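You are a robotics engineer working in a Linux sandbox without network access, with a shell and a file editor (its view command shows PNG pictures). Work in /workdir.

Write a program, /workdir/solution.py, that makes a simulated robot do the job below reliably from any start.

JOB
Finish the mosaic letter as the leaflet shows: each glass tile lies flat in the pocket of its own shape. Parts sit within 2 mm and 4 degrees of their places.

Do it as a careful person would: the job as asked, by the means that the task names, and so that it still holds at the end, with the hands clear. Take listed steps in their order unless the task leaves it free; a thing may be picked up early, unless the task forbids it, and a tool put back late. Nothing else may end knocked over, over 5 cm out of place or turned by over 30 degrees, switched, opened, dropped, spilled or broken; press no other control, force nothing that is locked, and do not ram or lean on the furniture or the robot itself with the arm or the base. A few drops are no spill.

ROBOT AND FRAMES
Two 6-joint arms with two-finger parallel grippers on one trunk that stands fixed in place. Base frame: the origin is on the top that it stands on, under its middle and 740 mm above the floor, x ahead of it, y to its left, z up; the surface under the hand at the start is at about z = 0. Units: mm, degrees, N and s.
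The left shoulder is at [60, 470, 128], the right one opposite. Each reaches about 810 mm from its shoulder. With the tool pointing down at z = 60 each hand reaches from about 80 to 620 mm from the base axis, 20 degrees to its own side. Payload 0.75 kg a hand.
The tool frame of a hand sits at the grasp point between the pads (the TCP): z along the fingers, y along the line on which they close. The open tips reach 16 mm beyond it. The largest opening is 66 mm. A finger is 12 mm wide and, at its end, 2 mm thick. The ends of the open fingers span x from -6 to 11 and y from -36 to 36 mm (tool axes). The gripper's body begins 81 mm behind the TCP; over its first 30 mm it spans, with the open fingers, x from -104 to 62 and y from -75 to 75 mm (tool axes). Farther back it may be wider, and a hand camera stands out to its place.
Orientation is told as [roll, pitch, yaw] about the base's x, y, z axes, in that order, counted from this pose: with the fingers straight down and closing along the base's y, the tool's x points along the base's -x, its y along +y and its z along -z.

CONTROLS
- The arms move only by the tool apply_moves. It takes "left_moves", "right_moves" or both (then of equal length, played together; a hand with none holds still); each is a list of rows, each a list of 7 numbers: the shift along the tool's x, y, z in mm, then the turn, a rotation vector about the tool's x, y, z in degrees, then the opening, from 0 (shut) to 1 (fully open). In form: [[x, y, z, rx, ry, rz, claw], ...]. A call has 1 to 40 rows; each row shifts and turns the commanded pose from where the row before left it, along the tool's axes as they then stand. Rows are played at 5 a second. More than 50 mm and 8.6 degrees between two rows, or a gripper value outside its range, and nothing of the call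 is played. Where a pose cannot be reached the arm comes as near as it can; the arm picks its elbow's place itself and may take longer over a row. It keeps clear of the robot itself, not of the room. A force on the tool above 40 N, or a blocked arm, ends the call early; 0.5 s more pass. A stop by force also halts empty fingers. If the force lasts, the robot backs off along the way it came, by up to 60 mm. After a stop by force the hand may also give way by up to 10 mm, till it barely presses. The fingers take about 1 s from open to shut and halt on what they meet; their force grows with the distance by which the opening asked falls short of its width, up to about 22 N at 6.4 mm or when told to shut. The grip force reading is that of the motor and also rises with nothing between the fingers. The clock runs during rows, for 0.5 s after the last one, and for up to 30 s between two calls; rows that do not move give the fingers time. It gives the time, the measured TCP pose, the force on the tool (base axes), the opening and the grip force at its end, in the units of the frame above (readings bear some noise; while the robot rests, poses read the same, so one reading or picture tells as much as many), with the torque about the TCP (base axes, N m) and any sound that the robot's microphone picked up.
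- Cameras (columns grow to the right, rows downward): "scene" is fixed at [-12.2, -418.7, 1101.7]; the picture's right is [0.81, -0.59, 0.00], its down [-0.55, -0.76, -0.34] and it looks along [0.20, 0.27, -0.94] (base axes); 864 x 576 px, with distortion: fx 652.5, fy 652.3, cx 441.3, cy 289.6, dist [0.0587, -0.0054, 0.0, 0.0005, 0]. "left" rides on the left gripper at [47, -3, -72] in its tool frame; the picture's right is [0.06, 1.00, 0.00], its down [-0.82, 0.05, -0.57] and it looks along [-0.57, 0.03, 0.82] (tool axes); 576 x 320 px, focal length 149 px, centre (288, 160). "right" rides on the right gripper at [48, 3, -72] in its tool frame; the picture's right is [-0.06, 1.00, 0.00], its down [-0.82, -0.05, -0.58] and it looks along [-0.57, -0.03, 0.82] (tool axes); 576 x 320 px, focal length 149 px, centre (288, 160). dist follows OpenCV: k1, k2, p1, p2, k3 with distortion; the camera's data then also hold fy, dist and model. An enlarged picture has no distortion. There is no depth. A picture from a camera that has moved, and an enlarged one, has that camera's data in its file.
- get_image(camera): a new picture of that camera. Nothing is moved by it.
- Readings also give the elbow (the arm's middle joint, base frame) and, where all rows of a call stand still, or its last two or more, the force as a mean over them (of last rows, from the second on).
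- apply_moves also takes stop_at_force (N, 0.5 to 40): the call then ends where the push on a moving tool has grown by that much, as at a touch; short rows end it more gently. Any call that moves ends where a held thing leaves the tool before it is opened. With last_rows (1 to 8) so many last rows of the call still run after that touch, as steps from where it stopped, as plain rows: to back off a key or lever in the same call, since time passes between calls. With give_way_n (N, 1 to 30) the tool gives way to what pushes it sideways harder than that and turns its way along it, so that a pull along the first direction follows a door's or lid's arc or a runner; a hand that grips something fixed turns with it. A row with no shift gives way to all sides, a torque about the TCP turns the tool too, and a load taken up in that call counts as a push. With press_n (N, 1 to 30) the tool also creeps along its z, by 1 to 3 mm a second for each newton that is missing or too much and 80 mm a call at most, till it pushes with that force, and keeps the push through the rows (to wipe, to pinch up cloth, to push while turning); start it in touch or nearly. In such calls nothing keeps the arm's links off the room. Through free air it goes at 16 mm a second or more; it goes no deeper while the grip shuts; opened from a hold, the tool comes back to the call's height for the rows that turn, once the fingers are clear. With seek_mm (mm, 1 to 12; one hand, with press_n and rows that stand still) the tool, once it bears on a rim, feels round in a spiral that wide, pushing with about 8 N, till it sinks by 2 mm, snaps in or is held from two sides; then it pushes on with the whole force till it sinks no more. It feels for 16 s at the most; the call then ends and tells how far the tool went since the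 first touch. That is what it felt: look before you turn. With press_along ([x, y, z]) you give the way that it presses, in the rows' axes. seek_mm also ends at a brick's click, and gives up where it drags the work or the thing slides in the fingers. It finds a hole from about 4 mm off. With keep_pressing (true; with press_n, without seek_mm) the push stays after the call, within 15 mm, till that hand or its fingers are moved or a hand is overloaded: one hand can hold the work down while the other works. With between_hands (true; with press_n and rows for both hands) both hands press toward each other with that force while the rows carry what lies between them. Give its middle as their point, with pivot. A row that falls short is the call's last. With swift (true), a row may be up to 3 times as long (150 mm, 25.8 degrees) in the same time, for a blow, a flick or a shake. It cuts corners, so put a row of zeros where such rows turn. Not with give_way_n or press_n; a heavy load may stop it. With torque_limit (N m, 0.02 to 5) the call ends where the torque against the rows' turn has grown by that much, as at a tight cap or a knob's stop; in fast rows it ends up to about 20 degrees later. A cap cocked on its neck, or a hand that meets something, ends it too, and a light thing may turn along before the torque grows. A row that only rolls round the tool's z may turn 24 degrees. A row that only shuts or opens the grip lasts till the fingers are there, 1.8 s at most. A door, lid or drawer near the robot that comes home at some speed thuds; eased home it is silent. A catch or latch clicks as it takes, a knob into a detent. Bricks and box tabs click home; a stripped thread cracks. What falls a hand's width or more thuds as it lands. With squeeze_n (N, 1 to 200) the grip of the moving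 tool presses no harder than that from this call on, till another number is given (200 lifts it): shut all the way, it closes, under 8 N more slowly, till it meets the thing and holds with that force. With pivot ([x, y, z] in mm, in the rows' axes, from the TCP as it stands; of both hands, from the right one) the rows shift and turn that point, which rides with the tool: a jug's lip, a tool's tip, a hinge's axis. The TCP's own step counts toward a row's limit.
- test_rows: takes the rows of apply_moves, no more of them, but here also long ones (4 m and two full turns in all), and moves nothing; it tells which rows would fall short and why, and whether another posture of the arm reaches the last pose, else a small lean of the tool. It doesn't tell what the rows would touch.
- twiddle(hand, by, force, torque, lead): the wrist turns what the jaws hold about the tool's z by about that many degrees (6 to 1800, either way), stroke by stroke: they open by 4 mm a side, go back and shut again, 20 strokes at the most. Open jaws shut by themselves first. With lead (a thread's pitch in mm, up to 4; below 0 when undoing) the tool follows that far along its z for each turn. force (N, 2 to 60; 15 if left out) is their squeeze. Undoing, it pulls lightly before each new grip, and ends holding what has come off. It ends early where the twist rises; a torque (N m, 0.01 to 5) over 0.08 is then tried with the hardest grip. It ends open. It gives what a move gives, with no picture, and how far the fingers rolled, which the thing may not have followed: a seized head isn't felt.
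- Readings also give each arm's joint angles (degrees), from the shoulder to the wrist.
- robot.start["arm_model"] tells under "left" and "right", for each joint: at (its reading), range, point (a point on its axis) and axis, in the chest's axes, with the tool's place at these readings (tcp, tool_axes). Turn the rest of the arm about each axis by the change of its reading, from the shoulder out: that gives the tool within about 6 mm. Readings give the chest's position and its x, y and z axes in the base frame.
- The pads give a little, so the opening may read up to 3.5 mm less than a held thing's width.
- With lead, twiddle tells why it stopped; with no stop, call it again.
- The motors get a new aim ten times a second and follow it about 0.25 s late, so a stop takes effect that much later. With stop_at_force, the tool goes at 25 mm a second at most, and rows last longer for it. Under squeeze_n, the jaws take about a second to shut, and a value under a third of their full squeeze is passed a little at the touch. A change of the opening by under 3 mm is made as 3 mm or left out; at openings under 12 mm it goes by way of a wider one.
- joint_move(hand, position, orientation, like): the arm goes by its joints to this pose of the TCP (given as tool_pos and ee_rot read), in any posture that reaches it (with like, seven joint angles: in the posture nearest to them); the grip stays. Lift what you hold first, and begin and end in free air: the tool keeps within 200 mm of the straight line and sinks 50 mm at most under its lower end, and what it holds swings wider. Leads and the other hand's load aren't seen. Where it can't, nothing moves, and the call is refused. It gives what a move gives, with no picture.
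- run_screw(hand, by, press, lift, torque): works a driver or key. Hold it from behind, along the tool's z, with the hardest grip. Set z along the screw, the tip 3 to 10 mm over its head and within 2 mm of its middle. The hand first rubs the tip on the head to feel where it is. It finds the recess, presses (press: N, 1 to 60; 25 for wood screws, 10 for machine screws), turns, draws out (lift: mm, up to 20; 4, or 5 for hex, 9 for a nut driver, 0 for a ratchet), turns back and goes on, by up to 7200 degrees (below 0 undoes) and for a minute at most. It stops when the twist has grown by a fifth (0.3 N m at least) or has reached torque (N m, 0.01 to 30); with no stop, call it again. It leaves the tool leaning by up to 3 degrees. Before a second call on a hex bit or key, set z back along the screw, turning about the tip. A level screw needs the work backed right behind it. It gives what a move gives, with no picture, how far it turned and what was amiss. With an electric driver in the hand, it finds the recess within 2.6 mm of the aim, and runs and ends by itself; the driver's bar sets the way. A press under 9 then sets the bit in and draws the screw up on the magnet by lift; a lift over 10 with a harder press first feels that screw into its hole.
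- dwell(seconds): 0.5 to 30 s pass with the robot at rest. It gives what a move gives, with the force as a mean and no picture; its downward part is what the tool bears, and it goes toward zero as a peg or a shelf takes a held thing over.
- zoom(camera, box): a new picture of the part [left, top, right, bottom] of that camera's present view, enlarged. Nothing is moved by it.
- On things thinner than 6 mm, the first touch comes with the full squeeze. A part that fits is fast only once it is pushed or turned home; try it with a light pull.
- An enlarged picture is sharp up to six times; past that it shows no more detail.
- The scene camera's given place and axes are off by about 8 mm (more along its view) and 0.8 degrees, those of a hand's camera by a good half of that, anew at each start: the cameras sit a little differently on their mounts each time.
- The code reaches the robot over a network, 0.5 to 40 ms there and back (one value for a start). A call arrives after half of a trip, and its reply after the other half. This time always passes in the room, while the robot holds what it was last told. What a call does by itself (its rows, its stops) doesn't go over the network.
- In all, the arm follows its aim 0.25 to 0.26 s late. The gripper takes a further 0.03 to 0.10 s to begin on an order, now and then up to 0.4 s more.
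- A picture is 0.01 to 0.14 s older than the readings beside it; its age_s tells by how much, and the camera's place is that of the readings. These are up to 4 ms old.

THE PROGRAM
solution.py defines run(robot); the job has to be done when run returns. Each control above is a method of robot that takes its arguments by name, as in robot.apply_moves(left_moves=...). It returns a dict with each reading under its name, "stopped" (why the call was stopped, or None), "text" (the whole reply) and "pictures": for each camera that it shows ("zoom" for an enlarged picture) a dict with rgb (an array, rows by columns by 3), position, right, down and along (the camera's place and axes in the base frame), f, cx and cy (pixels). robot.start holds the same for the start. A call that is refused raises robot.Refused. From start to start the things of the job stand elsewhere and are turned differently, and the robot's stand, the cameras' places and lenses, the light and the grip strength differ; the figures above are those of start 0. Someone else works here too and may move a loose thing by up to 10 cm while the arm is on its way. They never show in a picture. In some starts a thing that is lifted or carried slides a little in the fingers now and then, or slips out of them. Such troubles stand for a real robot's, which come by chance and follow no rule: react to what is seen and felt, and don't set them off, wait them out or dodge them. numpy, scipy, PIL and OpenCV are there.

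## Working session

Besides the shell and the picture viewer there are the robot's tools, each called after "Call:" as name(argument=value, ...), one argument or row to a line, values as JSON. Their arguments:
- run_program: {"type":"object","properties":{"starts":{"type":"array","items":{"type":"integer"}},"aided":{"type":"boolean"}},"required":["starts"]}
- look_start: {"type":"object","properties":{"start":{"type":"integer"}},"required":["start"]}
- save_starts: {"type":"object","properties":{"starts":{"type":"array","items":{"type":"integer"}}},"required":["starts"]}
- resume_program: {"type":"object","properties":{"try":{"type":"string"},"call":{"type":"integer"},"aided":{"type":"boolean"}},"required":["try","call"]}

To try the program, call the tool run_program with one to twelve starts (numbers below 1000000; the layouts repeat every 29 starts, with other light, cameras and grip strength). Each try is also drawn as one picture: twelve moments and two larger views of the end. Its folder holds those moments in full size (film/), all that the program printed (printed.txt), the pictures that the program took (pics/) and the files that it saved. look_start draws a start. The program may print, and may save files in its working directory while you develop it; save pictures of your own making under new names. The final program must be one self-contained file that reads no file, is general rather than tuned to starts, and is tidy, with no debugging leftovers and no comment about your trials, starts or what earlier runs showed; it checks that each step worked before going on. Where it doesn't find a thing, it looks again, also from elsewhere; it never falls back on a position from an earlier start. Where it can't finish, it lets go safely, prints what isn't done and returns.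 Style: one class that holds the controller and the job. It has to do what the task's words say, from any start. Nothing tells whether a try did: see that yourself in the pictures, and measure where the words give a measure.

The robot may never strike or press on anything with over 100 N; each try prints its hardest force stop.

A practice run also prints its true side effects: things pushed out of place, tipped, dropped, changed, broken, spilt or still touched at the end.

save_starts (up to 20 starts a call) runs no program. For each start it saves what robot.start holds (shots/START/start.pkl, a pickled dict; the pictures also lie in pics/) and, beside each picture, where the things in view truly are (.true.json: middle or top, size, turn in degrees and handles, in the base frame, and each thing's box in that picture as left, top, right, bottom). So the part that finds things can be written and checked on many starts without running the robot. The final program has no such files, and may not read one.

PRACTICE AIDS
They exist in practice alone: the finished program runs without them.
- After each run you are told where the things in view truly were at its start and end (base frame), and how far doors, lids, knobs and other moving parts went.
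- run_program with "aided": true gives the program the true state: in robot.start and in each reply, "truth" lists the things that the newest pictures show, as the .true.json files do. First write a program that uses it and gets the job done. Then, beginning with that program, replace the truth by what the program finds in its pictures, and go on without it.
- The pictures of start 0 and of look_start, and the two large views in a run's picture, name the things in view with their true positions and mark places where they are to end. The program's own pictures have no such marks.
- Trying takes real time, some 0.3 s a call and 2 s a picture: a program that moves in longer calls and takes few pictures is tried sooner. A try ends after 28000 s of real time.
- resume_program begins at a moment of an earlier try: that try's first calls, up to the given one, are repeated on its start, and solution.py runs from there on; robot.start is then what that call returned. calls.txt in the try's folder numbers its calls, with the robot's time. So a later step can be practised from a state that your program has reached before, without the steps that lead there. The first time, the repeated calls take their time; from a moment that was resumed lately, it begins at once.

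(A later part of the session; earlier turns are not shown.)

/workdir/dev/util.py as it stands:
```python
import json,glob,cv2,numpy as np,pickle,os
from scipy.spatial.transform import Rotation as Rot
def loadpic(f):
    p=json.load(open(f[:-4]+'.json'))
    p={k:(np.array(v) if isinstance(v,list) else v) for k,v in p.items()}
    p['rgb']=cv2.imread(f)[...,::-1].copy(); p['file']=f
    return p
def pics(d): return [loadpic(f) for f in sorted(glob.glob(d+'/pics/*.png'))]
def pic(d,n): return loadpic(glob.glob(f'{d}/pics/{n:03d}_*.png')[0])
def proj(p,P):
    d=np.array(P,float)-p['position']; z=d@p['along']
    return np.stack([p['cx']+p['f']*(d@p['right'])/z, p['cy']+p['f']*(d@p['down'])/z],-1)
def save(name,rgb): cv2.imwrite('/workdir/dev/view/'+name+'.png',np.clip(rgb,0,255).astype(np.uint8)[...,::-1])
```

Call:
run_program(
  starts=[3,10,12,19,23,6],
  aided=true,
)

```text
start 3: the program ran to its end; ended at 649 s after 445 calls; force stops 1, the hardest at 50 N; side effects: none; picture: runs/023_start3/film.png
truly, at the start (base frame, mm): glass tile middle [197.0, -273.0, 7.0], turned 74.0 degrees; glass tile middle [484.0, 455.0, 7.0], turned -141.0 degrees; glass tile middle [212.0, -67.0, 7.0], turned -36.0 degrees; glass tile middle [240.0, 307.0, 7.0], turned -162.0 degrees; glass tile middle [314.0, -214.0, 7.0], turned -155.0 degrees; glass tile middle [361.0, 393.0, 7.0], turned -141.0 degrees; glass tile middle [357.0, -68.0, 7.0], turned -79.0 degrees; glass tile middle [370.0, -321.0, 7.0], turned 91.0 degrees; glass tile middle [316.0, 487.0, 7.0], turned 96.0 degrees; glass tile middle [121.0, 152.0, 7.0], turned -5.0 degrees; glass tile middle [218.0, 435.0, 7.0], turned -84.0 degrees; glass tile middle [129.0, 20.0, 7.0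], turned 86.0 degrees; mosaic letter blank middle [302.0, 90.0, 16.0], turned -90.0 degrees; leaflet middle [562.0, 156.0, 133.0], turned -93.0 degrees
truly, at the end (base frame, mm): glass tile middle [380.0, 174.0, 33.0], turned -90.0 degrees; glass tile middle [268.0, -99.0, 20.0], turned -147.0 degrees; glass tile middle [212.0, -67.0, 7.0], turned -36.0 degrees; glass tile middle [240.0, 307.0, 7.0], turned -162.0 degrees; glass tile middle [314.0, -214.0, 7.0], turned -155.0 degrees; glass tile middle [361.0, 393.0, 7.0], turned -141.0 degrees; glass tile middle [357.0, -68.0, 7.0], turned -79.0 degrees; glass tile middle [370.0, -321.0, 7.0], turned 91.0 degrees; glass tile middle [316.0, 487.0, 7.0], turned 96.0 degrees; glass tile middle [121.0, 152.0, 7.0], turned -5.0 degrees; glass tile middle [218.0, 435.0, 7.0], turned -84.0 degrees; glass tile middle [129.0, 20.0, 7.0], turned 86.0 degrees; masking tape middle [600.0, -480.0, 13.0], turned -40.0 degrees; glue bottle middle [600.0, 660.0, 88.0], turned -80.0 degrees; mosaic letter blank middle [302.0, 90.0, 16.0], turned -90.0 degrees; leaflet middle [562.0, 156.0, 133.0], turned -93.0 degrees
the left arm stopped in row 5 (left hand): the held thing left the tool; the commanded pose is now the measured one; looking again
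dropped on purpose; looking again
no clear way for the left arm; looking again
no clear way for the left arm; looking again
no clear way to park the left arm; looking again
no clear way to park the left arm; looking again
no clear way to park the left arm; looking again
tile 2 does not sit in the fingers as it should; looking again
the fingers do not get down beside tile 2; looking again
the right arm stopped in row 4 (right hand): the force on the tool passed its limit at 50 N (the readings are from after the stop); the commanded pose is now the measured one; looking again
tile 2 is not where it was; looking again
tile 2 is not where it was; looking again
Giving up: tile 2 could not be laid.
Not done: these tiles are not in their pockets: 2 (yellow), 3 (blue), 4 (white), 5 (orange), 6 (green), 7 (red), 8 (white), 9 (blue), 10 (yellow), 11 (red), 12 (orange).

start 10: the program ran to its end; ended at 524 s after 337 calls; force stops 0; side effects: none; picture: runs/023_start10/film.png
truly, at the start (base frame, mm): glass tile middle [158.0, -175.0, 7.0], turned 67.0 degrees; glass tile middle [287.0, 351.0, 7.0], turned 133.0 degrees; glass tile middle [396.0, -117.0, 7.0], turned -22.0 degrees; glass tile middle [389.0, 523.0, 7.0], turned -128.0 degrees; glass tile middle [362.0, -256.0, 7.0], turned 162.0 degrees; glass tile middle [136.0, 90.0, 7.0], turned -48.0 degrees; glass tile middle [155.0, -317.0, 7.0], turned 57.0 degrees; glass tile middle [466.0, -218.0, 7.0], turned -14.0 degrees; glass tile middle [61.0, 305.0, 7.0], turned 22.0 degrees; glass tile middle [202.0, 278.0, 7.0], turned -16.0 degrees; glass tile middle [517.0, 432.0, 7.0], turned 97.0 degrees; glass tile middle [276.0, -184.0, 7.0], turned 104.0 degrees; mosaic letter blank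 middle [302.0, 90.0, 16.0], turned -90.0 degrees; leaflet middle [577.0, 80.0, 133.0], turned -88.0 degrees
truly, at the end (base frame, mm): glass tile middle [315.0, 272.0, 23.0], turned -119.0 degrees; glass tile middle [287.0, 351.0, 7.0], turned 133.0 degrees; glass tile middle [396.0, -117.0, 7.0], turned -22.0 degrees; glass tile middle [389.0, 523.0, 7.0], turned -128.0 degrees; glass tile middle [362.0, -256.0, 7.0], turned 162.0 degrees; glass tile middle [136.0, 90.0, 7.0], turned -48.0 degrees; glass tile middle [155.0, -317.0, 7.0], turned 57.0 degrees; glass tile middle [466.0, -218.0, 7.0], turned -14.0 degrees; glass tile middle [61.0, 305.0, 7.0], turned 22.0 degrees; glass tile middle [202.0, 278.0, 7.0], turned -16.0 degrees; glass tile middle [517.0, 432.0, 7.0], turned 97.0 degrees; glass tile middle [276.0, -184.0, 7.0], turned 104.0 degrees; masking tape middle [600.0, -480.0, 13.0], turned -40.0 degrees; glue bottle middle [600.0, 660.0, 88.0], turned -80.0 degrees; mosaic letter blank middle [302.0, 90.0, 16.0], turned -90.0 degrees
dropped on purpose; looking again
tile 1 does not sit in the fingers as it should; looking again
tile 1 does not sit in the fingers as it should; looking again
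the fingers missed tile 1; looking again
the fingers missed tile 1; looking again
tile 1 is not where it was; looking again
the fingers do not get down beside tile 1; looking again
tile 1 is not where it was; looking again
no clear way for the left arm; looking again
tile 1 is not where it was; looking again
tile 1 is not where it was; looking again
Giving up: tile 1 could not be laid.
Not done: these tiles are not in their pockets: 1 (green), 2 (yellow), 3 (blue), 4 (white), 5 (orange), 6 (green), 7 (red), 8 (white), 9 (blue), 10 (yellow), 11 (red), 12 (orange).

start 12: the program ran to its end; ended at 872 s after 598 calls; force stops 0; side effects: none; picture: runs/023_start12/film.png
truly, at the start (base frame, mm): glass tile middle [249.0, -183.0, 7.0], turned -145.0 degrees; glass tile middle [160.0, 359.0, 7.0], turned -65.0 degrees; glass tile middle [99.0, -198.0, 7.0], turned -6.0 degrees; glass tile middle [291.0, 208.0, 7.0], turned 101.0 degrees; glass tile middle [300.0, -336.0, 7.0], turned 116.0 degrees; glass tile middle [130.0, 84.0, 7.0], turned 147.0 degrees; glass tile middle [186.0, -272.0, 7.0], turned -82.0 degrees; glass tile middle [459.0, -341.0, 7.0], turned -168.0 degrees; glass tile middle [371.0, 381.0, 7.0], turned 90.0 degrees; glass tile middle [288.0, 288.0, 7.0], turned 98.0 degrees; glass tile middle [151.0, 183.0, 7.0], turned -167.0 degrees; glass tile middle [130.0, -84.0, 7.0], turned -37.0 degrees; mosaic letter blank middle [302.0, -10.0, 16.0], turned -90.0 degrees; leaflet middle [567.0, 29.0, 133.0], turned -90.0 degrees
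truly, at the end (base frame, mm): glass tile middle [380.0, 74.0, 33.0], turned -90.0 degrees; glass tile middle [345.0, 75.0, 33.0], turned -90.0 degrees; glass tile middle [157.0, 37.0, 12.0], turned -40.0 degrees; glass tile middle [291.0, 208.0, 7.0], turned 101.0 degrees; glass tile middle [300.0, -336.0, 7.0], turned 116.0 degrees; glass tile middle [130.0, 84.0, 7.0], turned 147.0 degrees; glass tile middle [186.0, -272.0, 7.0], turned -82.0 degrees; glass tile middle [459.0, -341.0, 7.0], turned -168.0 degrees; glass tile middle [371.0, 381.0, 7.0], turned 90.0 degrees; glass tile middle [288.0, 288.0, 7.0], turned 98.0 degrees; glass tile middle [151.0, 183.0, 7.0], turned -167.0 degrees; glass tile middle [130.0, -84.0, 7.0], turned -37.0 degrees; glue bottle middle [600.0, 560.0, 88.0], turned -80.0 degrees; masking tape middle [600.0, -580.0, 13.0], turned -40.0 degrees
tile 1 is not where it was; looking again
dropped on purpose; looking again
dropped on purpose; looking again
dropped on purpose; looking again
tile 3 is not where it was; looking again
tile 3 is not where it was; looking again
tile 3 is not where it was; looking again
tile 3 is not where it was; looking again
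tile 3 is not where it was; looking again
tile 3 is not where it was; looking again
Giving up: tile 3 could not be laid.
Not done: these tiles are not in their pockets: 3 (blue), 4 (white), 5 (orange), 6 (green), 7 (red), 8 (white), 9 (blue), 10 (yellow), 11 (red), 12 (orange).

start 19: the program ran to its end; ended at 813 s after 549 calls; force stops 0; side effects: none; picture: runs/023_start19/film.png
truly, at the start (base frame, mm): glass tile middle [337.0, -182.0, 7.0], turned -159.0 degrees; glass tile middle [269.0, 385.0, 7.0], turned -70.0 degrees; glass tile middle [239.0, -186.0, 7.0], turned -142.0 degrees; glass tile middle [185.0, 235.0, 7.0], turned 132.0 degrees; glass tile middle [257.0, -395.0, 7.0], turned 141.0 degrees; glass tile middle [420.0, 191.0, 7.0], turned -139.0 degrees; glass tile middle [42.0, -268.0, 7.0], turned 3.0 degrees; glass tile middle [144.0, 58.0, 7.0], turned -1.0 degrees; glass tile middle [315.0, 259.0, 7.0], turned 97.0 degrees; glass tile middle [170.0, 342.0, 7.0], turned 173.0 degrees; glass tile middle [420.0, 277.0, 7.0], turned -52.0 degrees; glass tile middle [423.0, -306.0, 7.0], turned 101.0 degrees; mosaic letter blank middle [302.0, -10.0, 16.0], turned -90.0 degrees; leaflet middle [574.0, 28.0, 133.0], turned -92.0 degrees
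truly, at the end (base frame, mm): glass tile middle [380.0, 74.0, 33.0], turned -90.0 degrees; glass tile middle [346.0, 75.0, 33.0], turned -90.0 degrees; glass tile middle [308.0, 73.0, 33.0], turned -90.0 degrees; glass tile middle [268.0, 69.0, 33.0], turned -90.0 degrees; glass tile middle [241.0, 44.0, 33.0], turned -90.0 degrees; glass tile middle [377.0, 155.0, 7.0], turned 22.0 degrees; glass tile middle [42.0, -268.0, 7.0], turned 3.0 degrees; glass tile middle [144.0, 58.0, 7.0], turned -1.0 degrees; glass tile middle [315.0, 259.0, 7.0], turned 97.0 degrees; glass tile middle [170.0, 342.0, 7.0], turned 173.0 degrees; glass tile middle [420.0, 277.0, 7.0], turned -52.0 degrees; glass tile middle [423.0, -306.0, 7.0], turned 101.0 degrees; glue bottle middle [600.0, 560.0, 88.0], turned -80.0 degrees; masking tape middle [600.0, -580.0, 13.0], turned -40.0 degrees
dropped on purpose; looking again
dropped on purpose; looking again
dropped on purpose; looking again
no clear way for the right arm; looking again
no clear way for the right arm; looking again
dropped on purpose; looking again
dropped on purpose; looking again
dropped on purpose; looking again
tile 6 does not sit in the fingers as it should; looking again
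no clear way for the left arm; looking again
the fingers missed tile 6; looking again
tile 6 does not sit in the fingers as it should; looking again
no clear way for the left arm; looking again
no clear way for the left arm; looking again
no clear way for the left arm; looking again
no clear way for the left arm; looking again
tile 6 does not sit in the fingers as it should; looking again
no clear way for the left arm; looking again
the fingers missed tile 6; looking again
tile 6 does not sit in the fingers as it should; looking again
no clear way for the left arm; looking again
Giving up: tile 6 could not be laid.
Not done: these tiles are not in their pockets: 6 (green), 7 (red), 8 (white), 9 (blue), 10 (yellow), 11 (red), 12 (orange).

start 23: the program ran to its end; ended at 794 s after 626 calls; force stops 0; side effects: none; picture: runs/023_start23/film.png
truly, at the start (base frame, mm): glass tile middle [369.0, -394.0, 7.0], turned -43.0 degrees; glass tile middle [335.0, 556.0, 7.0], turned 154.0 degrees; glass tile middle [411.0, -120.0, 7.0], turned 175.0 degrees; glass tile middle [248.0, 423.0, 7.0], turned 29.0 degrees; glass tile middle [528.0, -139.0, 7.0], turned 93.0 degrees; glass tile middle [76.0, 313.0, 7.0], turned 96.0 degrees; glass tile middle [356.0, -303.0, 7.0], turned 157.0 degrees; glass tile middle [238.0, -93.0, 7.0], turned -154.0 degrees; glass tile middle [352.0, 350.0, 7.0], turned 26.0 degrees; glass tile middle [255.0, 251.0, 7.0], turned -49.0 degrees; glass tile middle [433.0, 488.0, 7.0], turned -83.0 degrees; glass tile middle [247.0, -229.0, 7.0], turned 12.0 degrees; mosaic letter blank middle [302.0, 90.0, 16.0], turned -90.0 degrees; leaflet middle [569.0, 127.0, 133.0], turned -95.0 degrees
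truly, at the end (base frame, mm): glass tile middle [380.0, 174.0, 33.0], turned -90.0 degrees; glass tile middle [346.0, 174.0, 33.0], turned -90.0 degrees; glass tile middle [308.0, 174.0, 33.0], turned -90.0 degrees; glass tile middle [269.0, 169.0, 33.0], turned -90.0 degrees; glass tile middle [240.0, 145.0, 33.0], turned -90.0 degrees; glass tile middle [224.0, 118.0, 33.0], turned -90.0 degrees; glass tile middle [223.0, 83.0, 33.0], turned -90.0 degrees; glass tile middle [233.0, 39.0, 33.0], turned -90.0 degrees; glass tile middle [305.0, 60.0, 19.0], turned -64.0 degrees; glass tile middle [255.0, 251.0, 7.0], turned -49.0 degrees; glass tile middle [433.0, 488.0, 7.0], turned -83.0 degrees; glass tile middle [247.0, -229.0, 7.0], turned 12.0 degrees; masking tape middle [600.0, -480.0, 13.0], turned -40.0 degrees; glue bottle middle [600.0, 660.0, 88.0], turned -80.0 degrees; mosaic letter blank middle [302.0, 90.0, 16.0], turned -90.0 degrees; leaflet middle [569.0, 127.0, 133.0], turned -95.0 degrees
dropped on purpose; looking again
dropped on purpose; looking again
dropped on purpose; looking again
dropped on purpose; looking again
dropped on purpose; looking again
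dropped on purpose; looking again
dropped on purpose; looking again
dropped on purpose; looking again
dropped on purpose; looking again
tile 9 cannot be reached; looking again
tile 9 cannot be reached; looking again
tile 9 cannot be reached; looking again
tile 9 cannot be reached; looking again
tile 9 cannot be reached; looking again
tile 9 cannot be reached; looking again
tile 9 cannot be reached; looking again
tile 9 cannot be reached; looking again
tile 9 cannot be reached; looking again
tile 9 cannot be reached; looking again
tile 9 cannot be reached; looking again
tile 9 cannot be reached; looking again
tile 9 cannot be reached; looking again
tile 9 cannot be reached; looking again
tile 9 cannot be reached; looking again
Giving up: tile 9 could not be laid.
Not done: these tiles are not in their pockets: 9 (blue), 10 (yellow), 11 (red), 12 (orange).

start 6: the program ran to its end; ended at 1301 s after 945 calls; force stops 0; side effects: none; picture: runs/023_start6/film.png
truly, at the start (base frame, mm): glass tile middle [479.0, -351.0, 7.0], turned 29.0 degrees; glass tile middle [319.0, 389.0, 7.0], turned 70.0 degrees; glass tile middle [422.0, -223.0, 7.0], turned 24.0 degrees; glass tile middle [348.0, 203.0, 7.0], turned 147.0 degrees; glass tile middle [315.0, -193.0, 7.0], turned 54.0 degrees; glass tile middle [149.0, 163.0, 7.0], turned -130.0 degrees; glass tile middle [231.0, -238.0, 7.0], turned -97.0 degrees; glass tile middle [158.0, -356.0, 7.0], turned -51.0 degrees; glass tile middle [255.0, 226.0, 7.0], turned 79.0 degrees; glass tile middle [162.0, 344.0, 7.0], turned -138.0 degrees; glass tile middle [241.0, 307.0, 7.0], turned 120.0 degrees; glass tile middle [396.0, -402.0, 7.0], turned -169.0 degrees; mosaic letter blank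 middle [302.0, -10.0, 16.0], turned -90.0 degrees; leaflet middle [577.0, -54.0, 133.0], turned -92.0 degrees
truly, at the end (base frame, mm): glass tile middle [379.0, 74.0, 33.0], turned -90.0 degrees; glass tile middle [346.0, 74.0, 33.0], turned -90.0 degrees; glass tile middle [308.0, 73.0, 33.0], turned -91.0 degrees; glass tile middle [268.0, 68.0, 33.0], turned -90.0 degrees; glass tile middle [240.0, 44.0, 33.0], turned -90.0 degrees; glass tile middle [224.0, 17.0, 33.0], turned -90.0 degrees; glass tile middle [223.0, -17.0, 33.0], turned -90.0 degrees; glass tile middle [233.0, -61.0, 33.0], turned -90.0 degrees; glass tile middle [270.0, -86.0, 33.0], turned -90.0 degrees; glass tile middle [318.0, -94.0, 33.0], turned -90.0 degrees; glass tile middle [356.0, -95.0, 33.0], turned -90.0 degrees; glass tile middle [386.0, -95.0, 33.0], turned -90.0 degrees; glue bottle middle [600.0, 560.0, 88.0], turned -80.0 degrees; masking tape middle [600.0, -580.0, 13.0], turned -40.0 degrees
dropped on purpose; looking again
no clear way for the left arm; looking again
dropped on purpose; looking again
dropped on purpose; looking again
dropped on purpose; looking again
dropped on purpose; looking again
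tile 5 cannot be reached; looking again
tile 5 cannot be reached; looking again
tile 5 cannot be reached; looking again
tile 5 cannot be reached; looking again
tile 5 cannot be reached; looking again
tile 5 cannot be reached; looking again
tile 5 cannot be reached; looking again
dropped on purpose; looking again
dropped on purpose; looking again
dropped on purpose; looking again
dropped on purpose; looking again
dropped on purpose; looking again
dropped on purpose; looking again
dropped on purpose; looking again
All twelve tiles lie flat in their pockets.
```

```bash
cd /workdir && f(){ awk -v a=$2 -v b=$3 '$1>=a && $1<=b' runs/$1/log.txt | grep -v "steer\|route\|glimpse\|search" | cut -c1-150; echo; }; grep -h "DROPTEST" runs/023_start3/log.txt;  f 023_start3 150 480
```

```text
 187 DROPTEST 1 [347 185 71] blank frame [45 97 71]
 155    fit #53 green s1.00 n83 z 50.7 tilt 0.7 d [0.2 -0.1 -0.1 0.0 -0.5 -0.1]
 155    load [-0.5 -0.0 0.2 0.0 -0.8 -0.0] open 39.6/40.6
 155    fit #53 pocket s0.98 n170 z -0.5 tilt 0.2 d [-0.2 0.4 -0.5 0.2 0.1 -0.1]
 162    LOWER [-0.6 0.1 0.7 0.0 0.5 -0.0] F [-2.1, 2.1, 5.5]
 165    fit #54 pocket s0.95 n168 z -0.3 tilt 0.1 d [0.1 0.5 -0.3 0.1 -0.0 0.0]
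 165    fit #54 green s0.99 n104 z 26.9 tilt 0.1 d [-0.9 0.0 -0.0 -0.0 -0.0 0.2]
 165    fit #54 green s0.99 n104 z 26.6 tilt 0.9 d [0.2 0.0 -0.3 -0.5 -0.8 -0.2]
 165    SEATED 0 True s0.99 z -0.8..0.1 xy 0.7 
 165 PLAN 1 yellow [483 453 0] left lean 0 stage 0 tilt 0 cost 0.4  (1s; real 266)
 170    fit #55 yellow s0.89 n117 z 0.4 tilt 0.0 d [-0.3 -1.3 0.4 -0.0 0.0 0.1]
 170    fit #55 perched yellow s0.89 n117 z 0.5 tilt 1.8 d [-0.4 -1.2 0.5 0.6 1.7 -0.2]
 176    fit #56 yellow s0.93 n94 z 1.1 tilt 0.1 d [0.2 0.6 0.7 -0.1 0.1 0.3]
 176    load [1.6 0.1 -2.2 -0.0 -0.0 -0.2] open 39.6/40.7
 187 DROPTEST 1 [347 185 71] blank frame [45 97 71]
 190 TROUBLE dropped on purpose
 190 RECOVER 1 [346 184 72]
 196   spot #58-60 FALLEN 1:0.55(312,103,46,t88) 1:0.41(280,108,38,t110) 1:0.40(279,86,28,t54) 12s
 202   spot #62-64 FALLEN 1:0.59(329,90,35,t99) 1:0.30(285,79,26,t59) 1:0.60(316,129,21,t89) 10s
 210   spot #66-68 FALLEN 1:0.68(120,16,7,t163) 1:0.60(215,201,19,t36) 1:0.63(314,88,37,t118) 14s
 217   spot #70-72 FALLEN 1:0.35(286,122,29,t20) 1:0.61(319,110,26,t55) 1:0.60(245,205,43,t72) 8s
 223   spot #75-77 FALLEN 1:0.83(321,170,42,t179) 1:0.39(298,94,29,t94) 1:0.69(212,-26,22,t148) 9s
 223 PLAN 1 yellow [321 170 42] left lean 49 stage 1 tilt 179 cost 0.4 -> [325 255] (6s; real 374)
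 223 TROUBLE no clear way for the left arm
 223 RECOVER 1 [363 102 180]
 238   spot #79-81 FALLEN 1:0.00(314,172,55,t69) 1:0.63(318,84,35,t113) 1:0.27(273,99,35,t138) 13s
 246   spot #83-85 FALLEN 1:0.00(308,148,25,t95) 1:0.31(305,94,30,t100) 1:0.35(284,114,40,t90) 12s
 253   spot #87-89 FALLEN 1:0.69(125,21,14,t166) 1:0.25(309,87,23,t60) 1:0.63(302,184,43,t70) 9s
 259   spot #91-93 FALLEN 1:0.42(274,114,57,t126) 1:0.63(216,199,28,t63) 1:0.67(279,171,56,t140) 14s
 267   spot #96-96 FALLEN 1:0.90(321,170,43,t179) 3s
 267 PLAN 1 yellow [321 170 43] left lean 49 stage 1 tilt 179 cost 0.4 -> [340 270] (4s; real 455)
 267 TROUBLE no clear way for the left arm
 267 RECOVER 1 [334 86 180]
 280   spot #98-100 FALLEN 1:0.44(315,170,39,t30) 1:0.31(293,93,28,t90) 1:0.40(276,116,37,t71) 11s
 286   spot #102-104 FALLEN 1:0.38(326,166,50,t62) 1:0.60(323,108,27,t65) 1:0.21(285,121,35,t32) 12s
 294   spot #106-108 FALLEN 1:0.52(309,182,63,t155) 1:0.73(126,21,15,t166) 1:0.49(287,90,26,t70) 11s
 301   spot #110-112 FALLEN 1:0.30(281,111,65,t140) 1:0.39(223,199,36,t79) 1:0.71(279,173,61,t139) 10s
 309   spot #115-117 FALLEN 1:0.89(321,170,45,t177) 1:0.67(213,-6,20,t19) 1:0.34(299,93,30,t90) 11s
 309 PLAN 1 yellow [321 170 45] right lean 46 stage 1 tilt 177 cost 0.4 -> [280 -105] (4s; real 540)
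 309 TROUBLE no clear way to park the left arm
 309 RECOVER 1 [335 87 180]
 324   spot #119-121 FALLEN 1:0.00(314,172,55,t69) 1:0.38(318,81,27,t147) 1:0.39(285,105,43,t107) 15s
 332   spot #123-125 FALLEN 1:0.28(315,177,57,t98) 1:0.39(295,89,30,t111) 1:0.29(297,132,53,t116) 14s
 339   spot #127-129 FALLEN 1:0.56(324,177,61,t46) 1:0.68(122,16,7,t162) 1:0.44(298,95,42,t109) 10s
 346   spot #131-133 FALLEN 1:0.23(305,103,32,t81) 1:0.36(225,200,39,t73) 1:0.72(279,173,59,t139) 9s
 353   spot #136-138 FALLEN 1:0.89(321,170,43,t179) 1:0.68(213,-6,20,t19) 1:0.39(295,95,38,t90) 7s
 353 PLAN 1 yellow [321 170 43] right lean 49 stage 1 tilt 179 cost 0.4 -> [295 -135] (3s; real 627)
 353 TROUBLE no clear way to park the left arm
 353 RECOVER 1 [334 85 178]
 367   spot #140-142 FALLEN 1:0.00(315,171,54,t69) 1:0.35(318,82,27,t147) 1:0.34(282,122,46,t72) 11s
 374   spot #144-146 FALLEN 1:0.61(330,169,51,t76) 1:0.41(292,96,31,t102) 1:0.26(289,132,38,t89) 9s
 381   spot #148-150 FALLEN 1:0.65(123,18,9,t166) 1:0.35(297,104,50,t95) 1:0.34(280,101,34,t103) 9s
 388   spot #152-154 FALLEN 1:0.40(284,116,51,t124) 1:0.51(219,205,36,t141) 1:0.73(279,173,60,t139) 8s
 394   spot #157-159 FALLEN 1:0.87(321,170,46,t178) 1:0.67(213,-9,19,t23) 1:0.44(302,94,37,t94) 7s
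 394 PLAN 1 yellow [321 170 46] right lean 46 stage 1 tilt 178 cost 0.4 -> [370 -150] (3s; real 699)
 394 TROUBLE no clear way to park the left arm
 394 RECOVER 1 [336 86 180]
 407   spot #161-163 FALLEN 1:0.56(315,171,54,t69) 1:0.61(310,98,41,t107) 1:0.36(286,109,50,t102) 8s
 413   spot #165-167 FALLEN 1:0.58(320,167,56,t98) 1:0.43(307,95,37,t76) 1:0.61(295,128,45,t65) 7s
 418   spot #169-169 FALLEN 1:0.96(321,169,44,t177) 2s
 418 PLAN 1 yellow [321 169 44] left lean 49 stage 1 tilt 177 cost 1.5 -> [370 270] (6s; real 737)
 427    fit #170 yellow s0.40 n26 z 44.0 tilt 0.0 d [-29.2 4.4 -0.3 0.0 0.0 -55.2]
 427    fit #170 perched yellow s0.82 n99 z 42.7 tilt 178.0 d [0.2 -2.2 1.7 -0.3 1.0 0.1]
 432    fit #171 yellow s0.51 n45 z 44.1 tilt 178.8 d [0.0 -0.7 -1.4 -0.4 1.5 -1.3]
 432    fit #171 yellow s0.94 n48 z 44.6 tilt 177.7 d [-0.1 0.2 -1.9 0.7 1.0 -0.7]
 432    load [-2.9 -0.5 -1.3 0.1 -1.0 -1.0] open 31.0/31.4
 438    fit #172 yellow s0.59 n51 z 44.6 tilt 177.7 d [-0.2 -0.0 0.0 -0.0 0.1 -0.1]
 438    fit #172 yellow s0.80 n63 z 43.8 tilt 179.3 d [0.1 -1.3 0.9 -1.7 0.5 -1.0]
 438 TROUBLE tile 2 does not sit in the fingers as it should
 438 RECOVER 1 [324 167 41]
 446   spot #174-176 FALLEN 1:0.65(316,171,55,t68) 1:0.40(291,94,29,t93) 1:0.49(284,130,56,t89) 6s
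 450   spot #178-180 FALLEN 1:0.87(321,170,42,t180) 1:0.34(309,98,38,t72) 1:0.63(318,96,29,t78) 5s
 450 PLAN 1 yellow [321 170 42] right lean 48 stage 1 tilt 180 cost 0.4 -> [265 -135] (2s; real 779)
 463    fit #181 yellow s0.48 n45 z 35.7 tilt 0.0 d [19.0 0.6 -6.6 0.0 0.0 123.8]
 463    fit #181 perched yellow s0.74 n95 z 44.4 tilt 178.3 d [-2.3 -0.4 -2.1 1.4 -1.4 -0.8]
 474    fit #182 yellow s0.98 n77 z 45.5 tilt 178.5 d [-1.4 -0.5 -1.1 -0.3 0.0 0.3]
 474    load [-2.0 0.0 0.9 -0.3 0.1 0.5] open 39.6/40.7
 480    fit #183 yellow s0.92 n59 z 38.1 tilt 89.9 d [-0.1 -0.1 0.1 -0.1 -0.0 0.1]
 480    load [-2.0 -0.0 1.0 -0.3 0.0 0.6] open 39.6/40.7
```

```bash
cd /workdir/dev && python3 show.py 3 023_start3 57r 77 170 172 182 183; f(){ awk -v a=$2 -v b=$3 '$1>=a && $1<=b' ../runs/$1/log.txt | grep -v "route\|glimpse\|search" | cut -c1-150; echo; }; f 023_start3 480 700
```

```text
 480    fit #183 yellow s0.92 n59 z 38.1 tilt 89.9 d [-0.1 -0.1 0.1 -0.1 -0.0 0.1]
 480    load [-2.0 -0.0 1.0 -0.3 0.0 0.6] open 39.6/40.7
 482    steer [0.5 -0.1 2.1 0.1 -0.7 -0.4] -> 0 True 0.9 
 483    lower [-0.8 -0.5 -2.2 -0.3 1.5 0.0] F [-4.5, -6.2, 8.9]
 486 PLAN 1 yellow [264 -135 15] right lean 43 stage 0 tilt 90 cost 0.4 -> [130 -60] (3s; real 820)
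 494    fit #184 yellow s0.48 n53 z 14.5 tilt 0.0 d [5.9 27.0 -0.7 -0.0 -0.0 157.8]
 494    fit #184 perched yellow s0.72 n68 z 15.6 tilt 80.1 d [-0.3 4.2 1.2 -5.1 9.2 2.6]
 494 PLAN 1 yellow [267 -132 16] left lean 33 stage 0 tilt 80 cost 0.4 -> [370 270] (2s; real 831)
 506    fit #185 yellow s0.43 n40 z 16.0 tilt 0.0 d [-3.8 -8.7 0.4 0.0 0.0 41.2]
 506    fit #185 perched yellow s0.93 n96 z 12.8 tilt 81.7 d [-2.2 1.7 -4.9 8.5 -0.1 -4.8]
 509    steer [6.0 -2.5 -5.5 1.7 -6.0 7.6] -> 2 True 1.3 [2.1 -0.8 3.9 -0.2 -0.4 0.1]
 519    steer [0.6 0.3 -4.0 -0.0 -0.1 0.2] -> 9 False 3.7 [0.5 1.2 -3.7 0.2 0.0 0.1]
 519 TROUBLE the fingers do not get down beside tile 2
 519 RECOVER 1 [267 -125 10]
 533   spot #188-190 FALLEN 1:0.61(129,22,3,t33) 1:0.55(210,-32,30,t153) 1:0.64(133,10,12,t21) 8s
 538   spot #193-195 FALLEN 1:0.60(219,-30,32,t167) 1:0.69(270,12,50,t159) 1:1.00(268,-132,10,t90) 6s
 538 PLAN 1 yellow [268 -132 10] NONE (0s; real 885)
 538 DRAG 1 right lean 0 [0 45 0]
 544    fit #196 yellow s0.27 n25 z 8.9 tilt 0.0 d [-7.2 4.4 -1.2 0.0 0.0 -2.9]
 544    fit #196 perched yellow s0.74 n77 z 6.7 tilt 92.3 d [-4.4 5.0 0.1 0.0 -2.4 -4.6]
 549    steer [6.8 0.9 -25.0 -1.0 -0.2 -0.3] -> 3 False 2.2 [-0.7 -2.2 -8.9 -0.8 0.5 -0.1]
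 550 TROUBLE the right arm stopped in row 4 (right hand): the force on the tool passed its limit at 50 N (the readings are from after the stop); the c
 550 RECOVER 1 [273 -115 32]
 556   spot #199-201 FALLEN 1:0.63(132,15,20,t164) 1:0.44(219,-34,43,t132) 1:0.58(264,8,50,t156) 8s
 562   spot #204-206 FALLEN 1:0.54(214,-33,36,t147) 1:0.86(274,-127,27,t65) 1:0.72(272,10,50,t159) 7s
 562 PLAN 1 yellow [274 -127 27] right lean 34 stage 0 tilt 65 cost 1.5 -> [100 -105] (5s; real 927)
 572    fit #207 yellow s0.38 n32 z 27.4 tilt 0.0 d [7.3 21.4 0.9 0.0 -0.0 81.2]
 572    fit #207 perched yellow s0.97 n96 z 13.2 tilt 89.4 d [5.0 11.6 -4.5 -18.6 -22.8 -117.3]
 572 PLAN 1 yellow [274 -126 13] left lean 42 stage 0 tilt 89 cost 0.4 -> [130 225] (4s; real 935)
 583    fit #208 yellow s0.21 n20 z 12.6 tilt 0.0 d [8.3 -6.8 -0.6 -0.0 -0.0 -33.2]
 583    fit #208 perched yellow s0.96 n101 z 14.7 tilt 91.4 d [1.8 -1.9 0.3 36.4 4.0 2.1]
 583 PLAN 1 yellow [272 -127 15] left lean 44 stage 0 tilt 91 cost 0.4 -> [370 270] (5s; real 952)
 592    fit #209 yellow s0.52 n31 z 18.7 tilt 0.0 d [1.1 -19.5 4.1 0.0 -0.0 -86.1]
 592    fit #209 perched yellow s0.79 n74 z 15.3 tilt 124.1 d [1.0 -2.2 0.2 -25.1 -26.7 90.3]
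 592 PLAN 1 yellow [271 -129 15] right lean 21 stage 2 tilt 124 cost 1.5 -> [280 -105] (2s; real 962)
 604    fit #210 yellow s0.48 n26 z 15.0 tilt 0.0 d [25.1 -4.2 -0.4 0.0 0.0 -174.8]
 604    fit #210 perched yellow s0.67 n43 z 9.1 tilt 38.5 d [9.3 11.6 -4.5 -13.4 -119.2 109.8]
 604 TROUBLE tile 2 is not where it was
 604 RECOVER 1 [268 -125 35]
 613   spot #213-215 FALLEN 1:0.66(129,14,22,t103) 1:0.61(214,-31,35,t163) 1:0.56(348,2,41,t56) 7s
 619   spot #218-220 FALLEN 1:0.56(210,-30,30,t149) 1:0.69(271,10,50,t159) 1:0.53(384,-5,44,t166) 7s
 625   spot #224-226 FALLEN 1:0.51(206,-35,42,t153) 1:0.89(277,-112,15,t91) 1:0.62(263,6,53,t153) 7s
 625 PLAN 1 yellow [277 -112 15] left lean 44 stage 0 tilt 91 cost 0.4 -> [340 255] (2s; real 1014)
 638    fit #227 yellow s0.34 n19 z 14.6 tilt 0.0 d [-9.7 -23.9 -0.1 0.0 -0.0 164.3]
 638    fit #227 perched yellow s0.38 n32 z 4.9 tilt 4.9 d [-12.4 13.6 6.9 88.4 55.5 101.1]
 638 TROUBLE tile 2 is not where it was
 638 TROUBLE tile 2 could not be laid
 649 END real 1030 [3, 17, 0, 0, 0, 0, 0, 0, 0, 0, 0, 0]
```

View /workdir/dev/view/s.png

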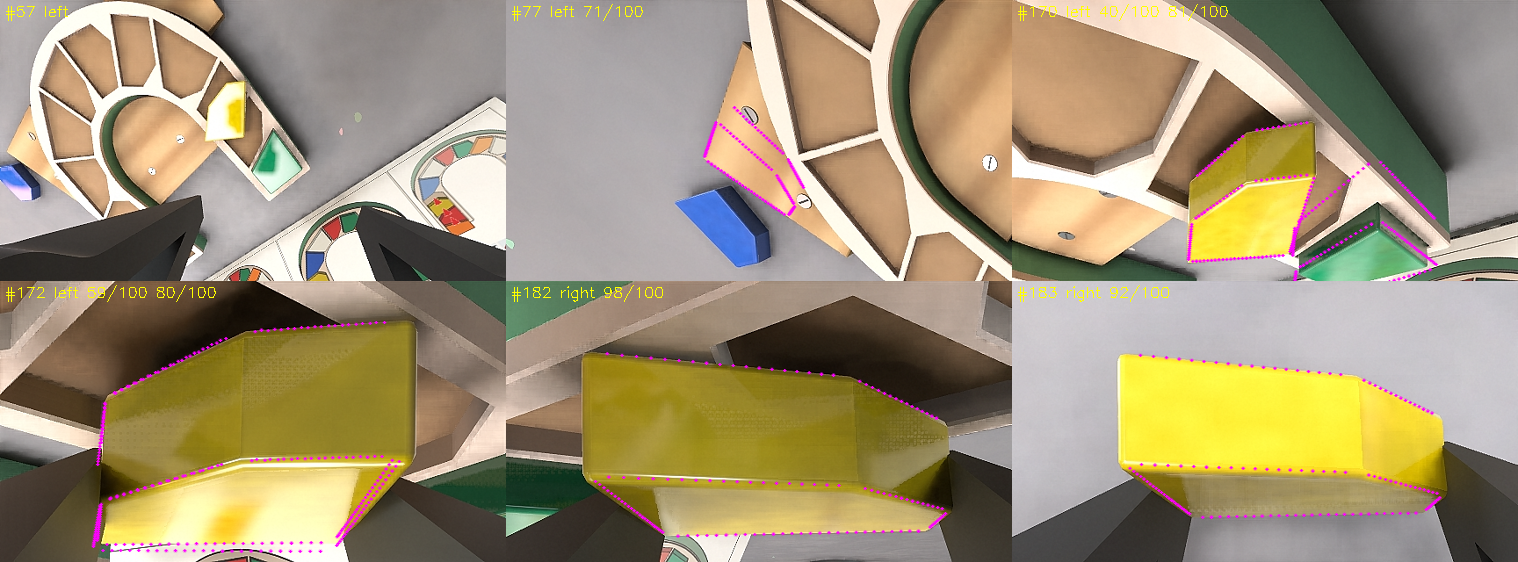

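```bash
cd /workdir && for f in runs/*/log.txt; do grep -A14 "TROUBLE.*held thing" $f | grep "TROUBLE.*held\|RECOVER\|PLAN" | head -6 | cut -c1-75 | sed "s|^|${f:5:12} |"; done; grep -l "held thing" runs/*/printed.txt; ls runs | wc -l; grep -h "held thing" runs/*/calls.txt | head -3 | cut -c1-300; head -5 runs/022_start25/calls.txt | cut -c1-200
```

```text
015_start3/l  110 TROUBLE the left arm stopped: stopped in row 7 (left hand): the held t
018_start25/  224 TROUBLE the left arm stopped in row 4 (left hand): the held thing left
018_start25/  224 RECOVER 1 [117 246 33]
018_start25/  229 PLAN 1 yellow [119 239 0] left lean 0 cost 0.4  (1s; real 383)
018_start27/  154 TROUBLE the right arm stopped in row 7 (right hand): the held thing le
018_start27/  154 RECOVER 0 [180 -77 56]
019_start0/l  412 TROUBLE the right arm stopped in row 16 (right hand): the held thing l
019_start0/l  412 RECOVER 8 [276 -102 66]
019_start0/l  417 PLAN 8 blue [265 -63 39] right lean 0 cost 1.2  (0s; real 522)
019_start27/  447 TROUBLE the right arm stopped in row 9 (right hand): the held thing le
019_start27/  447 RECOVER 7 [237 -93 50]
019_start27/  452 PLAN 7 white [247 -140 8] right lean 0 cost 0.0 -> [250 -195] (2s; rea
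022_start18/  333 TROUBLE the right arm stopped in row 4 (right hand): the held thing le
022_start18/  333 RECOVER 6 [344 -126 34]
022_start18/  338 PLAN 6 red [343 -134 0] right lean 12 stage 0 tilt 0 cost 0.5  (1s; re
022_start25/  319 TROUBLE the right arm stopped in row 4 (right hand): the held thing le
022_start25/  319 RECOVER 6 [411 -600 37]
022_start25/  322 PLAN 6 red [415 -608 0] right lean 0 stage 0 tilt 0 cost 0.5  (1s; rea
023_start3/l  120 TROUBLE the left arm stopped in row 5 (left hand): the held thing left
023_start3/l  120 RECOVER 0 [157 -92 70]
023_start3/l  130 PLAN 0 green [126 -94 0] left lean 0 stage 0 tilt 0 cost 0.0  (1s; rea
runs/015_start3/printed.txt
runs/018_start25/printed.txt
runs/018_start27/printed.txt
runs/019_start0/printed.txt
runs/019_start27/printed.txt
runs/022_start18/printed.txt
runs/022_start25/printed.txt
runs/023_start3/printed.txt
54
1 2.5 s joint_move
2 3.9 s joint_move
3 3.9 s zoom
4 6.7 s zoom
5 7.2 s zoom
```

```bash
cd /workdir && for r in 10 12 19 23 6; do echo == $r; grep -A400 DROPTEST runs/023_start$r/log.txt | awk '/DROPTEST/{print; p=1} p&&/PLAN/{print; p=0}' | cut -c1-110; done
```

```text
== 10
 189 DROPTEST 0 [369 127 72] blank frame [67 42 72]
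 196 PLAN 0 green [361 57 18] left lean 41 stage 1 tilt 167 cost 0.0 -> [355 270] (3s; real 296)
== 12
 146 DROPTEST 0 [344 50 70] blank frame [36 57 70]
 153 PLAN 0 green [347 51 30] left lean 5 stage 0 tilt 7 cost 0.0 -> [355 165] (4s; real 278)
 235 DROPTEST 1 [183 309 58] blank frame [-125 316 58]
 243 PLAN 1 yellow [189 309 0] left lean 0 stage 0 tilt 0 cost 0.4  (1s; real 381)
 308 DROPTEST 2 [143 -1 46] blank frame [-165 6 46]
 390 PLAN 2 blue [146 -7 18] left lean 31 stage 1 tilt 159 cost 0.0 -> [235 165] (7s; real 605)
== 19
 128 DROPTEST 0 [385 74 53] blank frame [79 85 53]
 135 PLAN 0 green [387 76 29] left lean 5 stage 0 tilt 7 cost 0.0 -> [355 165] (3s; real 239)
 189 DROPTEST 1 [273 372 80] blank frame [-35 383 80]
 195 PLAN 1 yellow [276 367 0] left lean 0 stage 0 tilt 0 cost 0.4  (1s; real 305)
 230 DROPTEST 2 [263 -136 81] blank frame [-42 -125 81]
 239 PLAN 2 blue [305 -196 15] right lean 46 stage 1 tilt 177 cost 0.0 -> [310 -195] (4s; real 356)
 378 DROPTEST 3 [278 65 52] blank frame [-28 76 52]
 386 PLAN 3 white [277 65 51] left lean 34 stage 0 tilt 34 cost 0.2 -> [280 165] (7s; real 552)
 478 DROPTEST 4 [308 -330 95] blank frame [2 -319 95]
 486 PLAN 4 orange [306 -312 0] right lean 0 stage 0 tilt 0 cost 0.3  (1s; real 667)
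 540 DROPTEST 5 [375 118 70] blank frame [68 129 70]
 547 PLAN 5 green [415 145 12] left lean 1 stage 2 tilt 179 cost 0.7 -> [385 165] (5s; real 739)
== 23
 135 DROPTEST 0 [388 174 55] blank frame [83 85 55]
 142 PLAN 0 green [378 162 29] left lean 0 stage 0 tilt 0 cost 0.0  (1s; real 248)
 179 DROPTEST 1 [400 430 73] blank frame [96 340 73]
 186 PLAN 1 yellow [399 425 0] left lean 0 stage 0 tilt 0 cost 0.4  (1s; real 300)
 263 DROPTEST 2 [232 102 73] blank frame [-73 13 73]
 269 PLAN 2 blue [236 99 30] left lean 0 stage 0 tilt 0 cost 0.0  (1s; real 389)
 311 DROPTEST 3 [298 323 82] blank frame [-7 234 82]
 320 PLAN 3 white [289 331 0] left lean 0 stage 0 tilt 0 cost 0.2  (0s; real 447)
 404 DROPTEST 4 [157 97 69] blank frame [-149 8 69]
 410 PLAN 4 orange [153 99 0] left lean 0 stage 0 tilt 0 cost 0.3  (1s; real 536)
 446 DROPTEST 5 [119 219 91] blank frame [-186 131 91]
 453 PLAN 5 green [75 243 0] left lean 0 stage 0 tilt 0 cost 0.7  (1s; real 585)
 492 DROPTEST 6 [263 50 71] blank frame [-43 -40 71]
 506 PLAN 6 red [255 50 30] left lean 5 stage 0 tilt 5 cost 0.5 -> [145 90] (3s; real 641)
 590 DROPTEST 7 [244 41 68] blank frame [-62 -48 68]
 604 PLAN 7 white [243 40 36] left lean 6 stage 0 tilt 6 cost 0.0 -> [130 60] (6s; real 746)
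 670 DROPTEST 8 [304 69 69] blank frame [-2 -21 69]
 679 PLAN 8 blue [310 56 0] NONE (0s; real 827)
== 6
 157 DROPTEST 0 [352 39 62] blank frame [48 48 62]
 163 PLAN 0 green [361 -11 13] left lean 1 stage 2 tilt 179 cost 0.0 -> [430 255] (4s; real 265)
 316 DROPTEST 1 [351 346 77] blank frame [49 354 77]
 323 PLAN 1 yellow [359 346 0] left lean 0 stage 0 tilt 0 cost 0.4  (0s; real 447)
 401 DROPTEST 2 [189 -69 69] blank frame [-116 -60 69]
 419 PLAN 2 blue [112 -49 17] right lean 43 stage 0 tilt 90 cost 0.1 -> [130 -60] (10s; real 562)
 504 DROPTEST 3 [278 71 68] blank frame [-26 79 68]
 513 PLAN 3 white [276 71 33] left lean 3 stage 0 tilt 9 cost 0.2 -> [325 165] (2s; real 657)
 595 DROPTEST 4 [263 17 71] blank frame [-41 26 71]
 612 PLAN 4 orange [323 -12 0] NONE (0s; real 762)
 695 DROPTEST 5 [208 48 74] blank frame [-96 57 74]
 704 PLAN 5 green [92 9 10] left lean 50 stage 1 tilt 178 cost 6.9 -> [115 75] (12s; real 887)
 816 DROPTEST 6 [249 -130 59] blank frame [-56 -121 59]
 822 PLAN 6 red [235 -160 -3] right lean 6 stage 0 tilt 12 cost 0.5 -> [235 -195] (2s; real 1019)
 897 DROPTEST 7 [239 -82 58] blank frame [-66 -73 58]
 905 PLAN 7 white [237 -84 34] right lean 5 stage 0 tilt 5 cost 0.0 -> [130 -105] (2s; real 1120)
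 979 DROPTEST 8 [283 -37 71] blank frame [-21 -28 71]
 991 PLAN 8 blue [289 -38 21] left lean 24 stage 0 tilt 31 cost 1.2 -> [130 -90] (3s; real 1219)
1102 DROPTEST 9 [323 -91 65] blank frame [18 -82 65]
1111 PLAN 9 yellow [321 -93 27] right lean 0 stage 0 tilt 0 cost 0.0  (0s; real 1348)
1178 DROPTEST 10 [337 -60 71] blank frame [32 -52 71]
1186 PLAN 10 red [390 -34 0] right lean 0 stage 0 tilt 0 cost 0.2  (0s; real 1427)
1229 DROPTEST 11 [405 -403 58] blank frame [98 -396 58]
1237 PLAN 11 orange [403 -404 0] right lean 0 stage 0 tilt 0 cost 0.0  (0s; real 1487)
```

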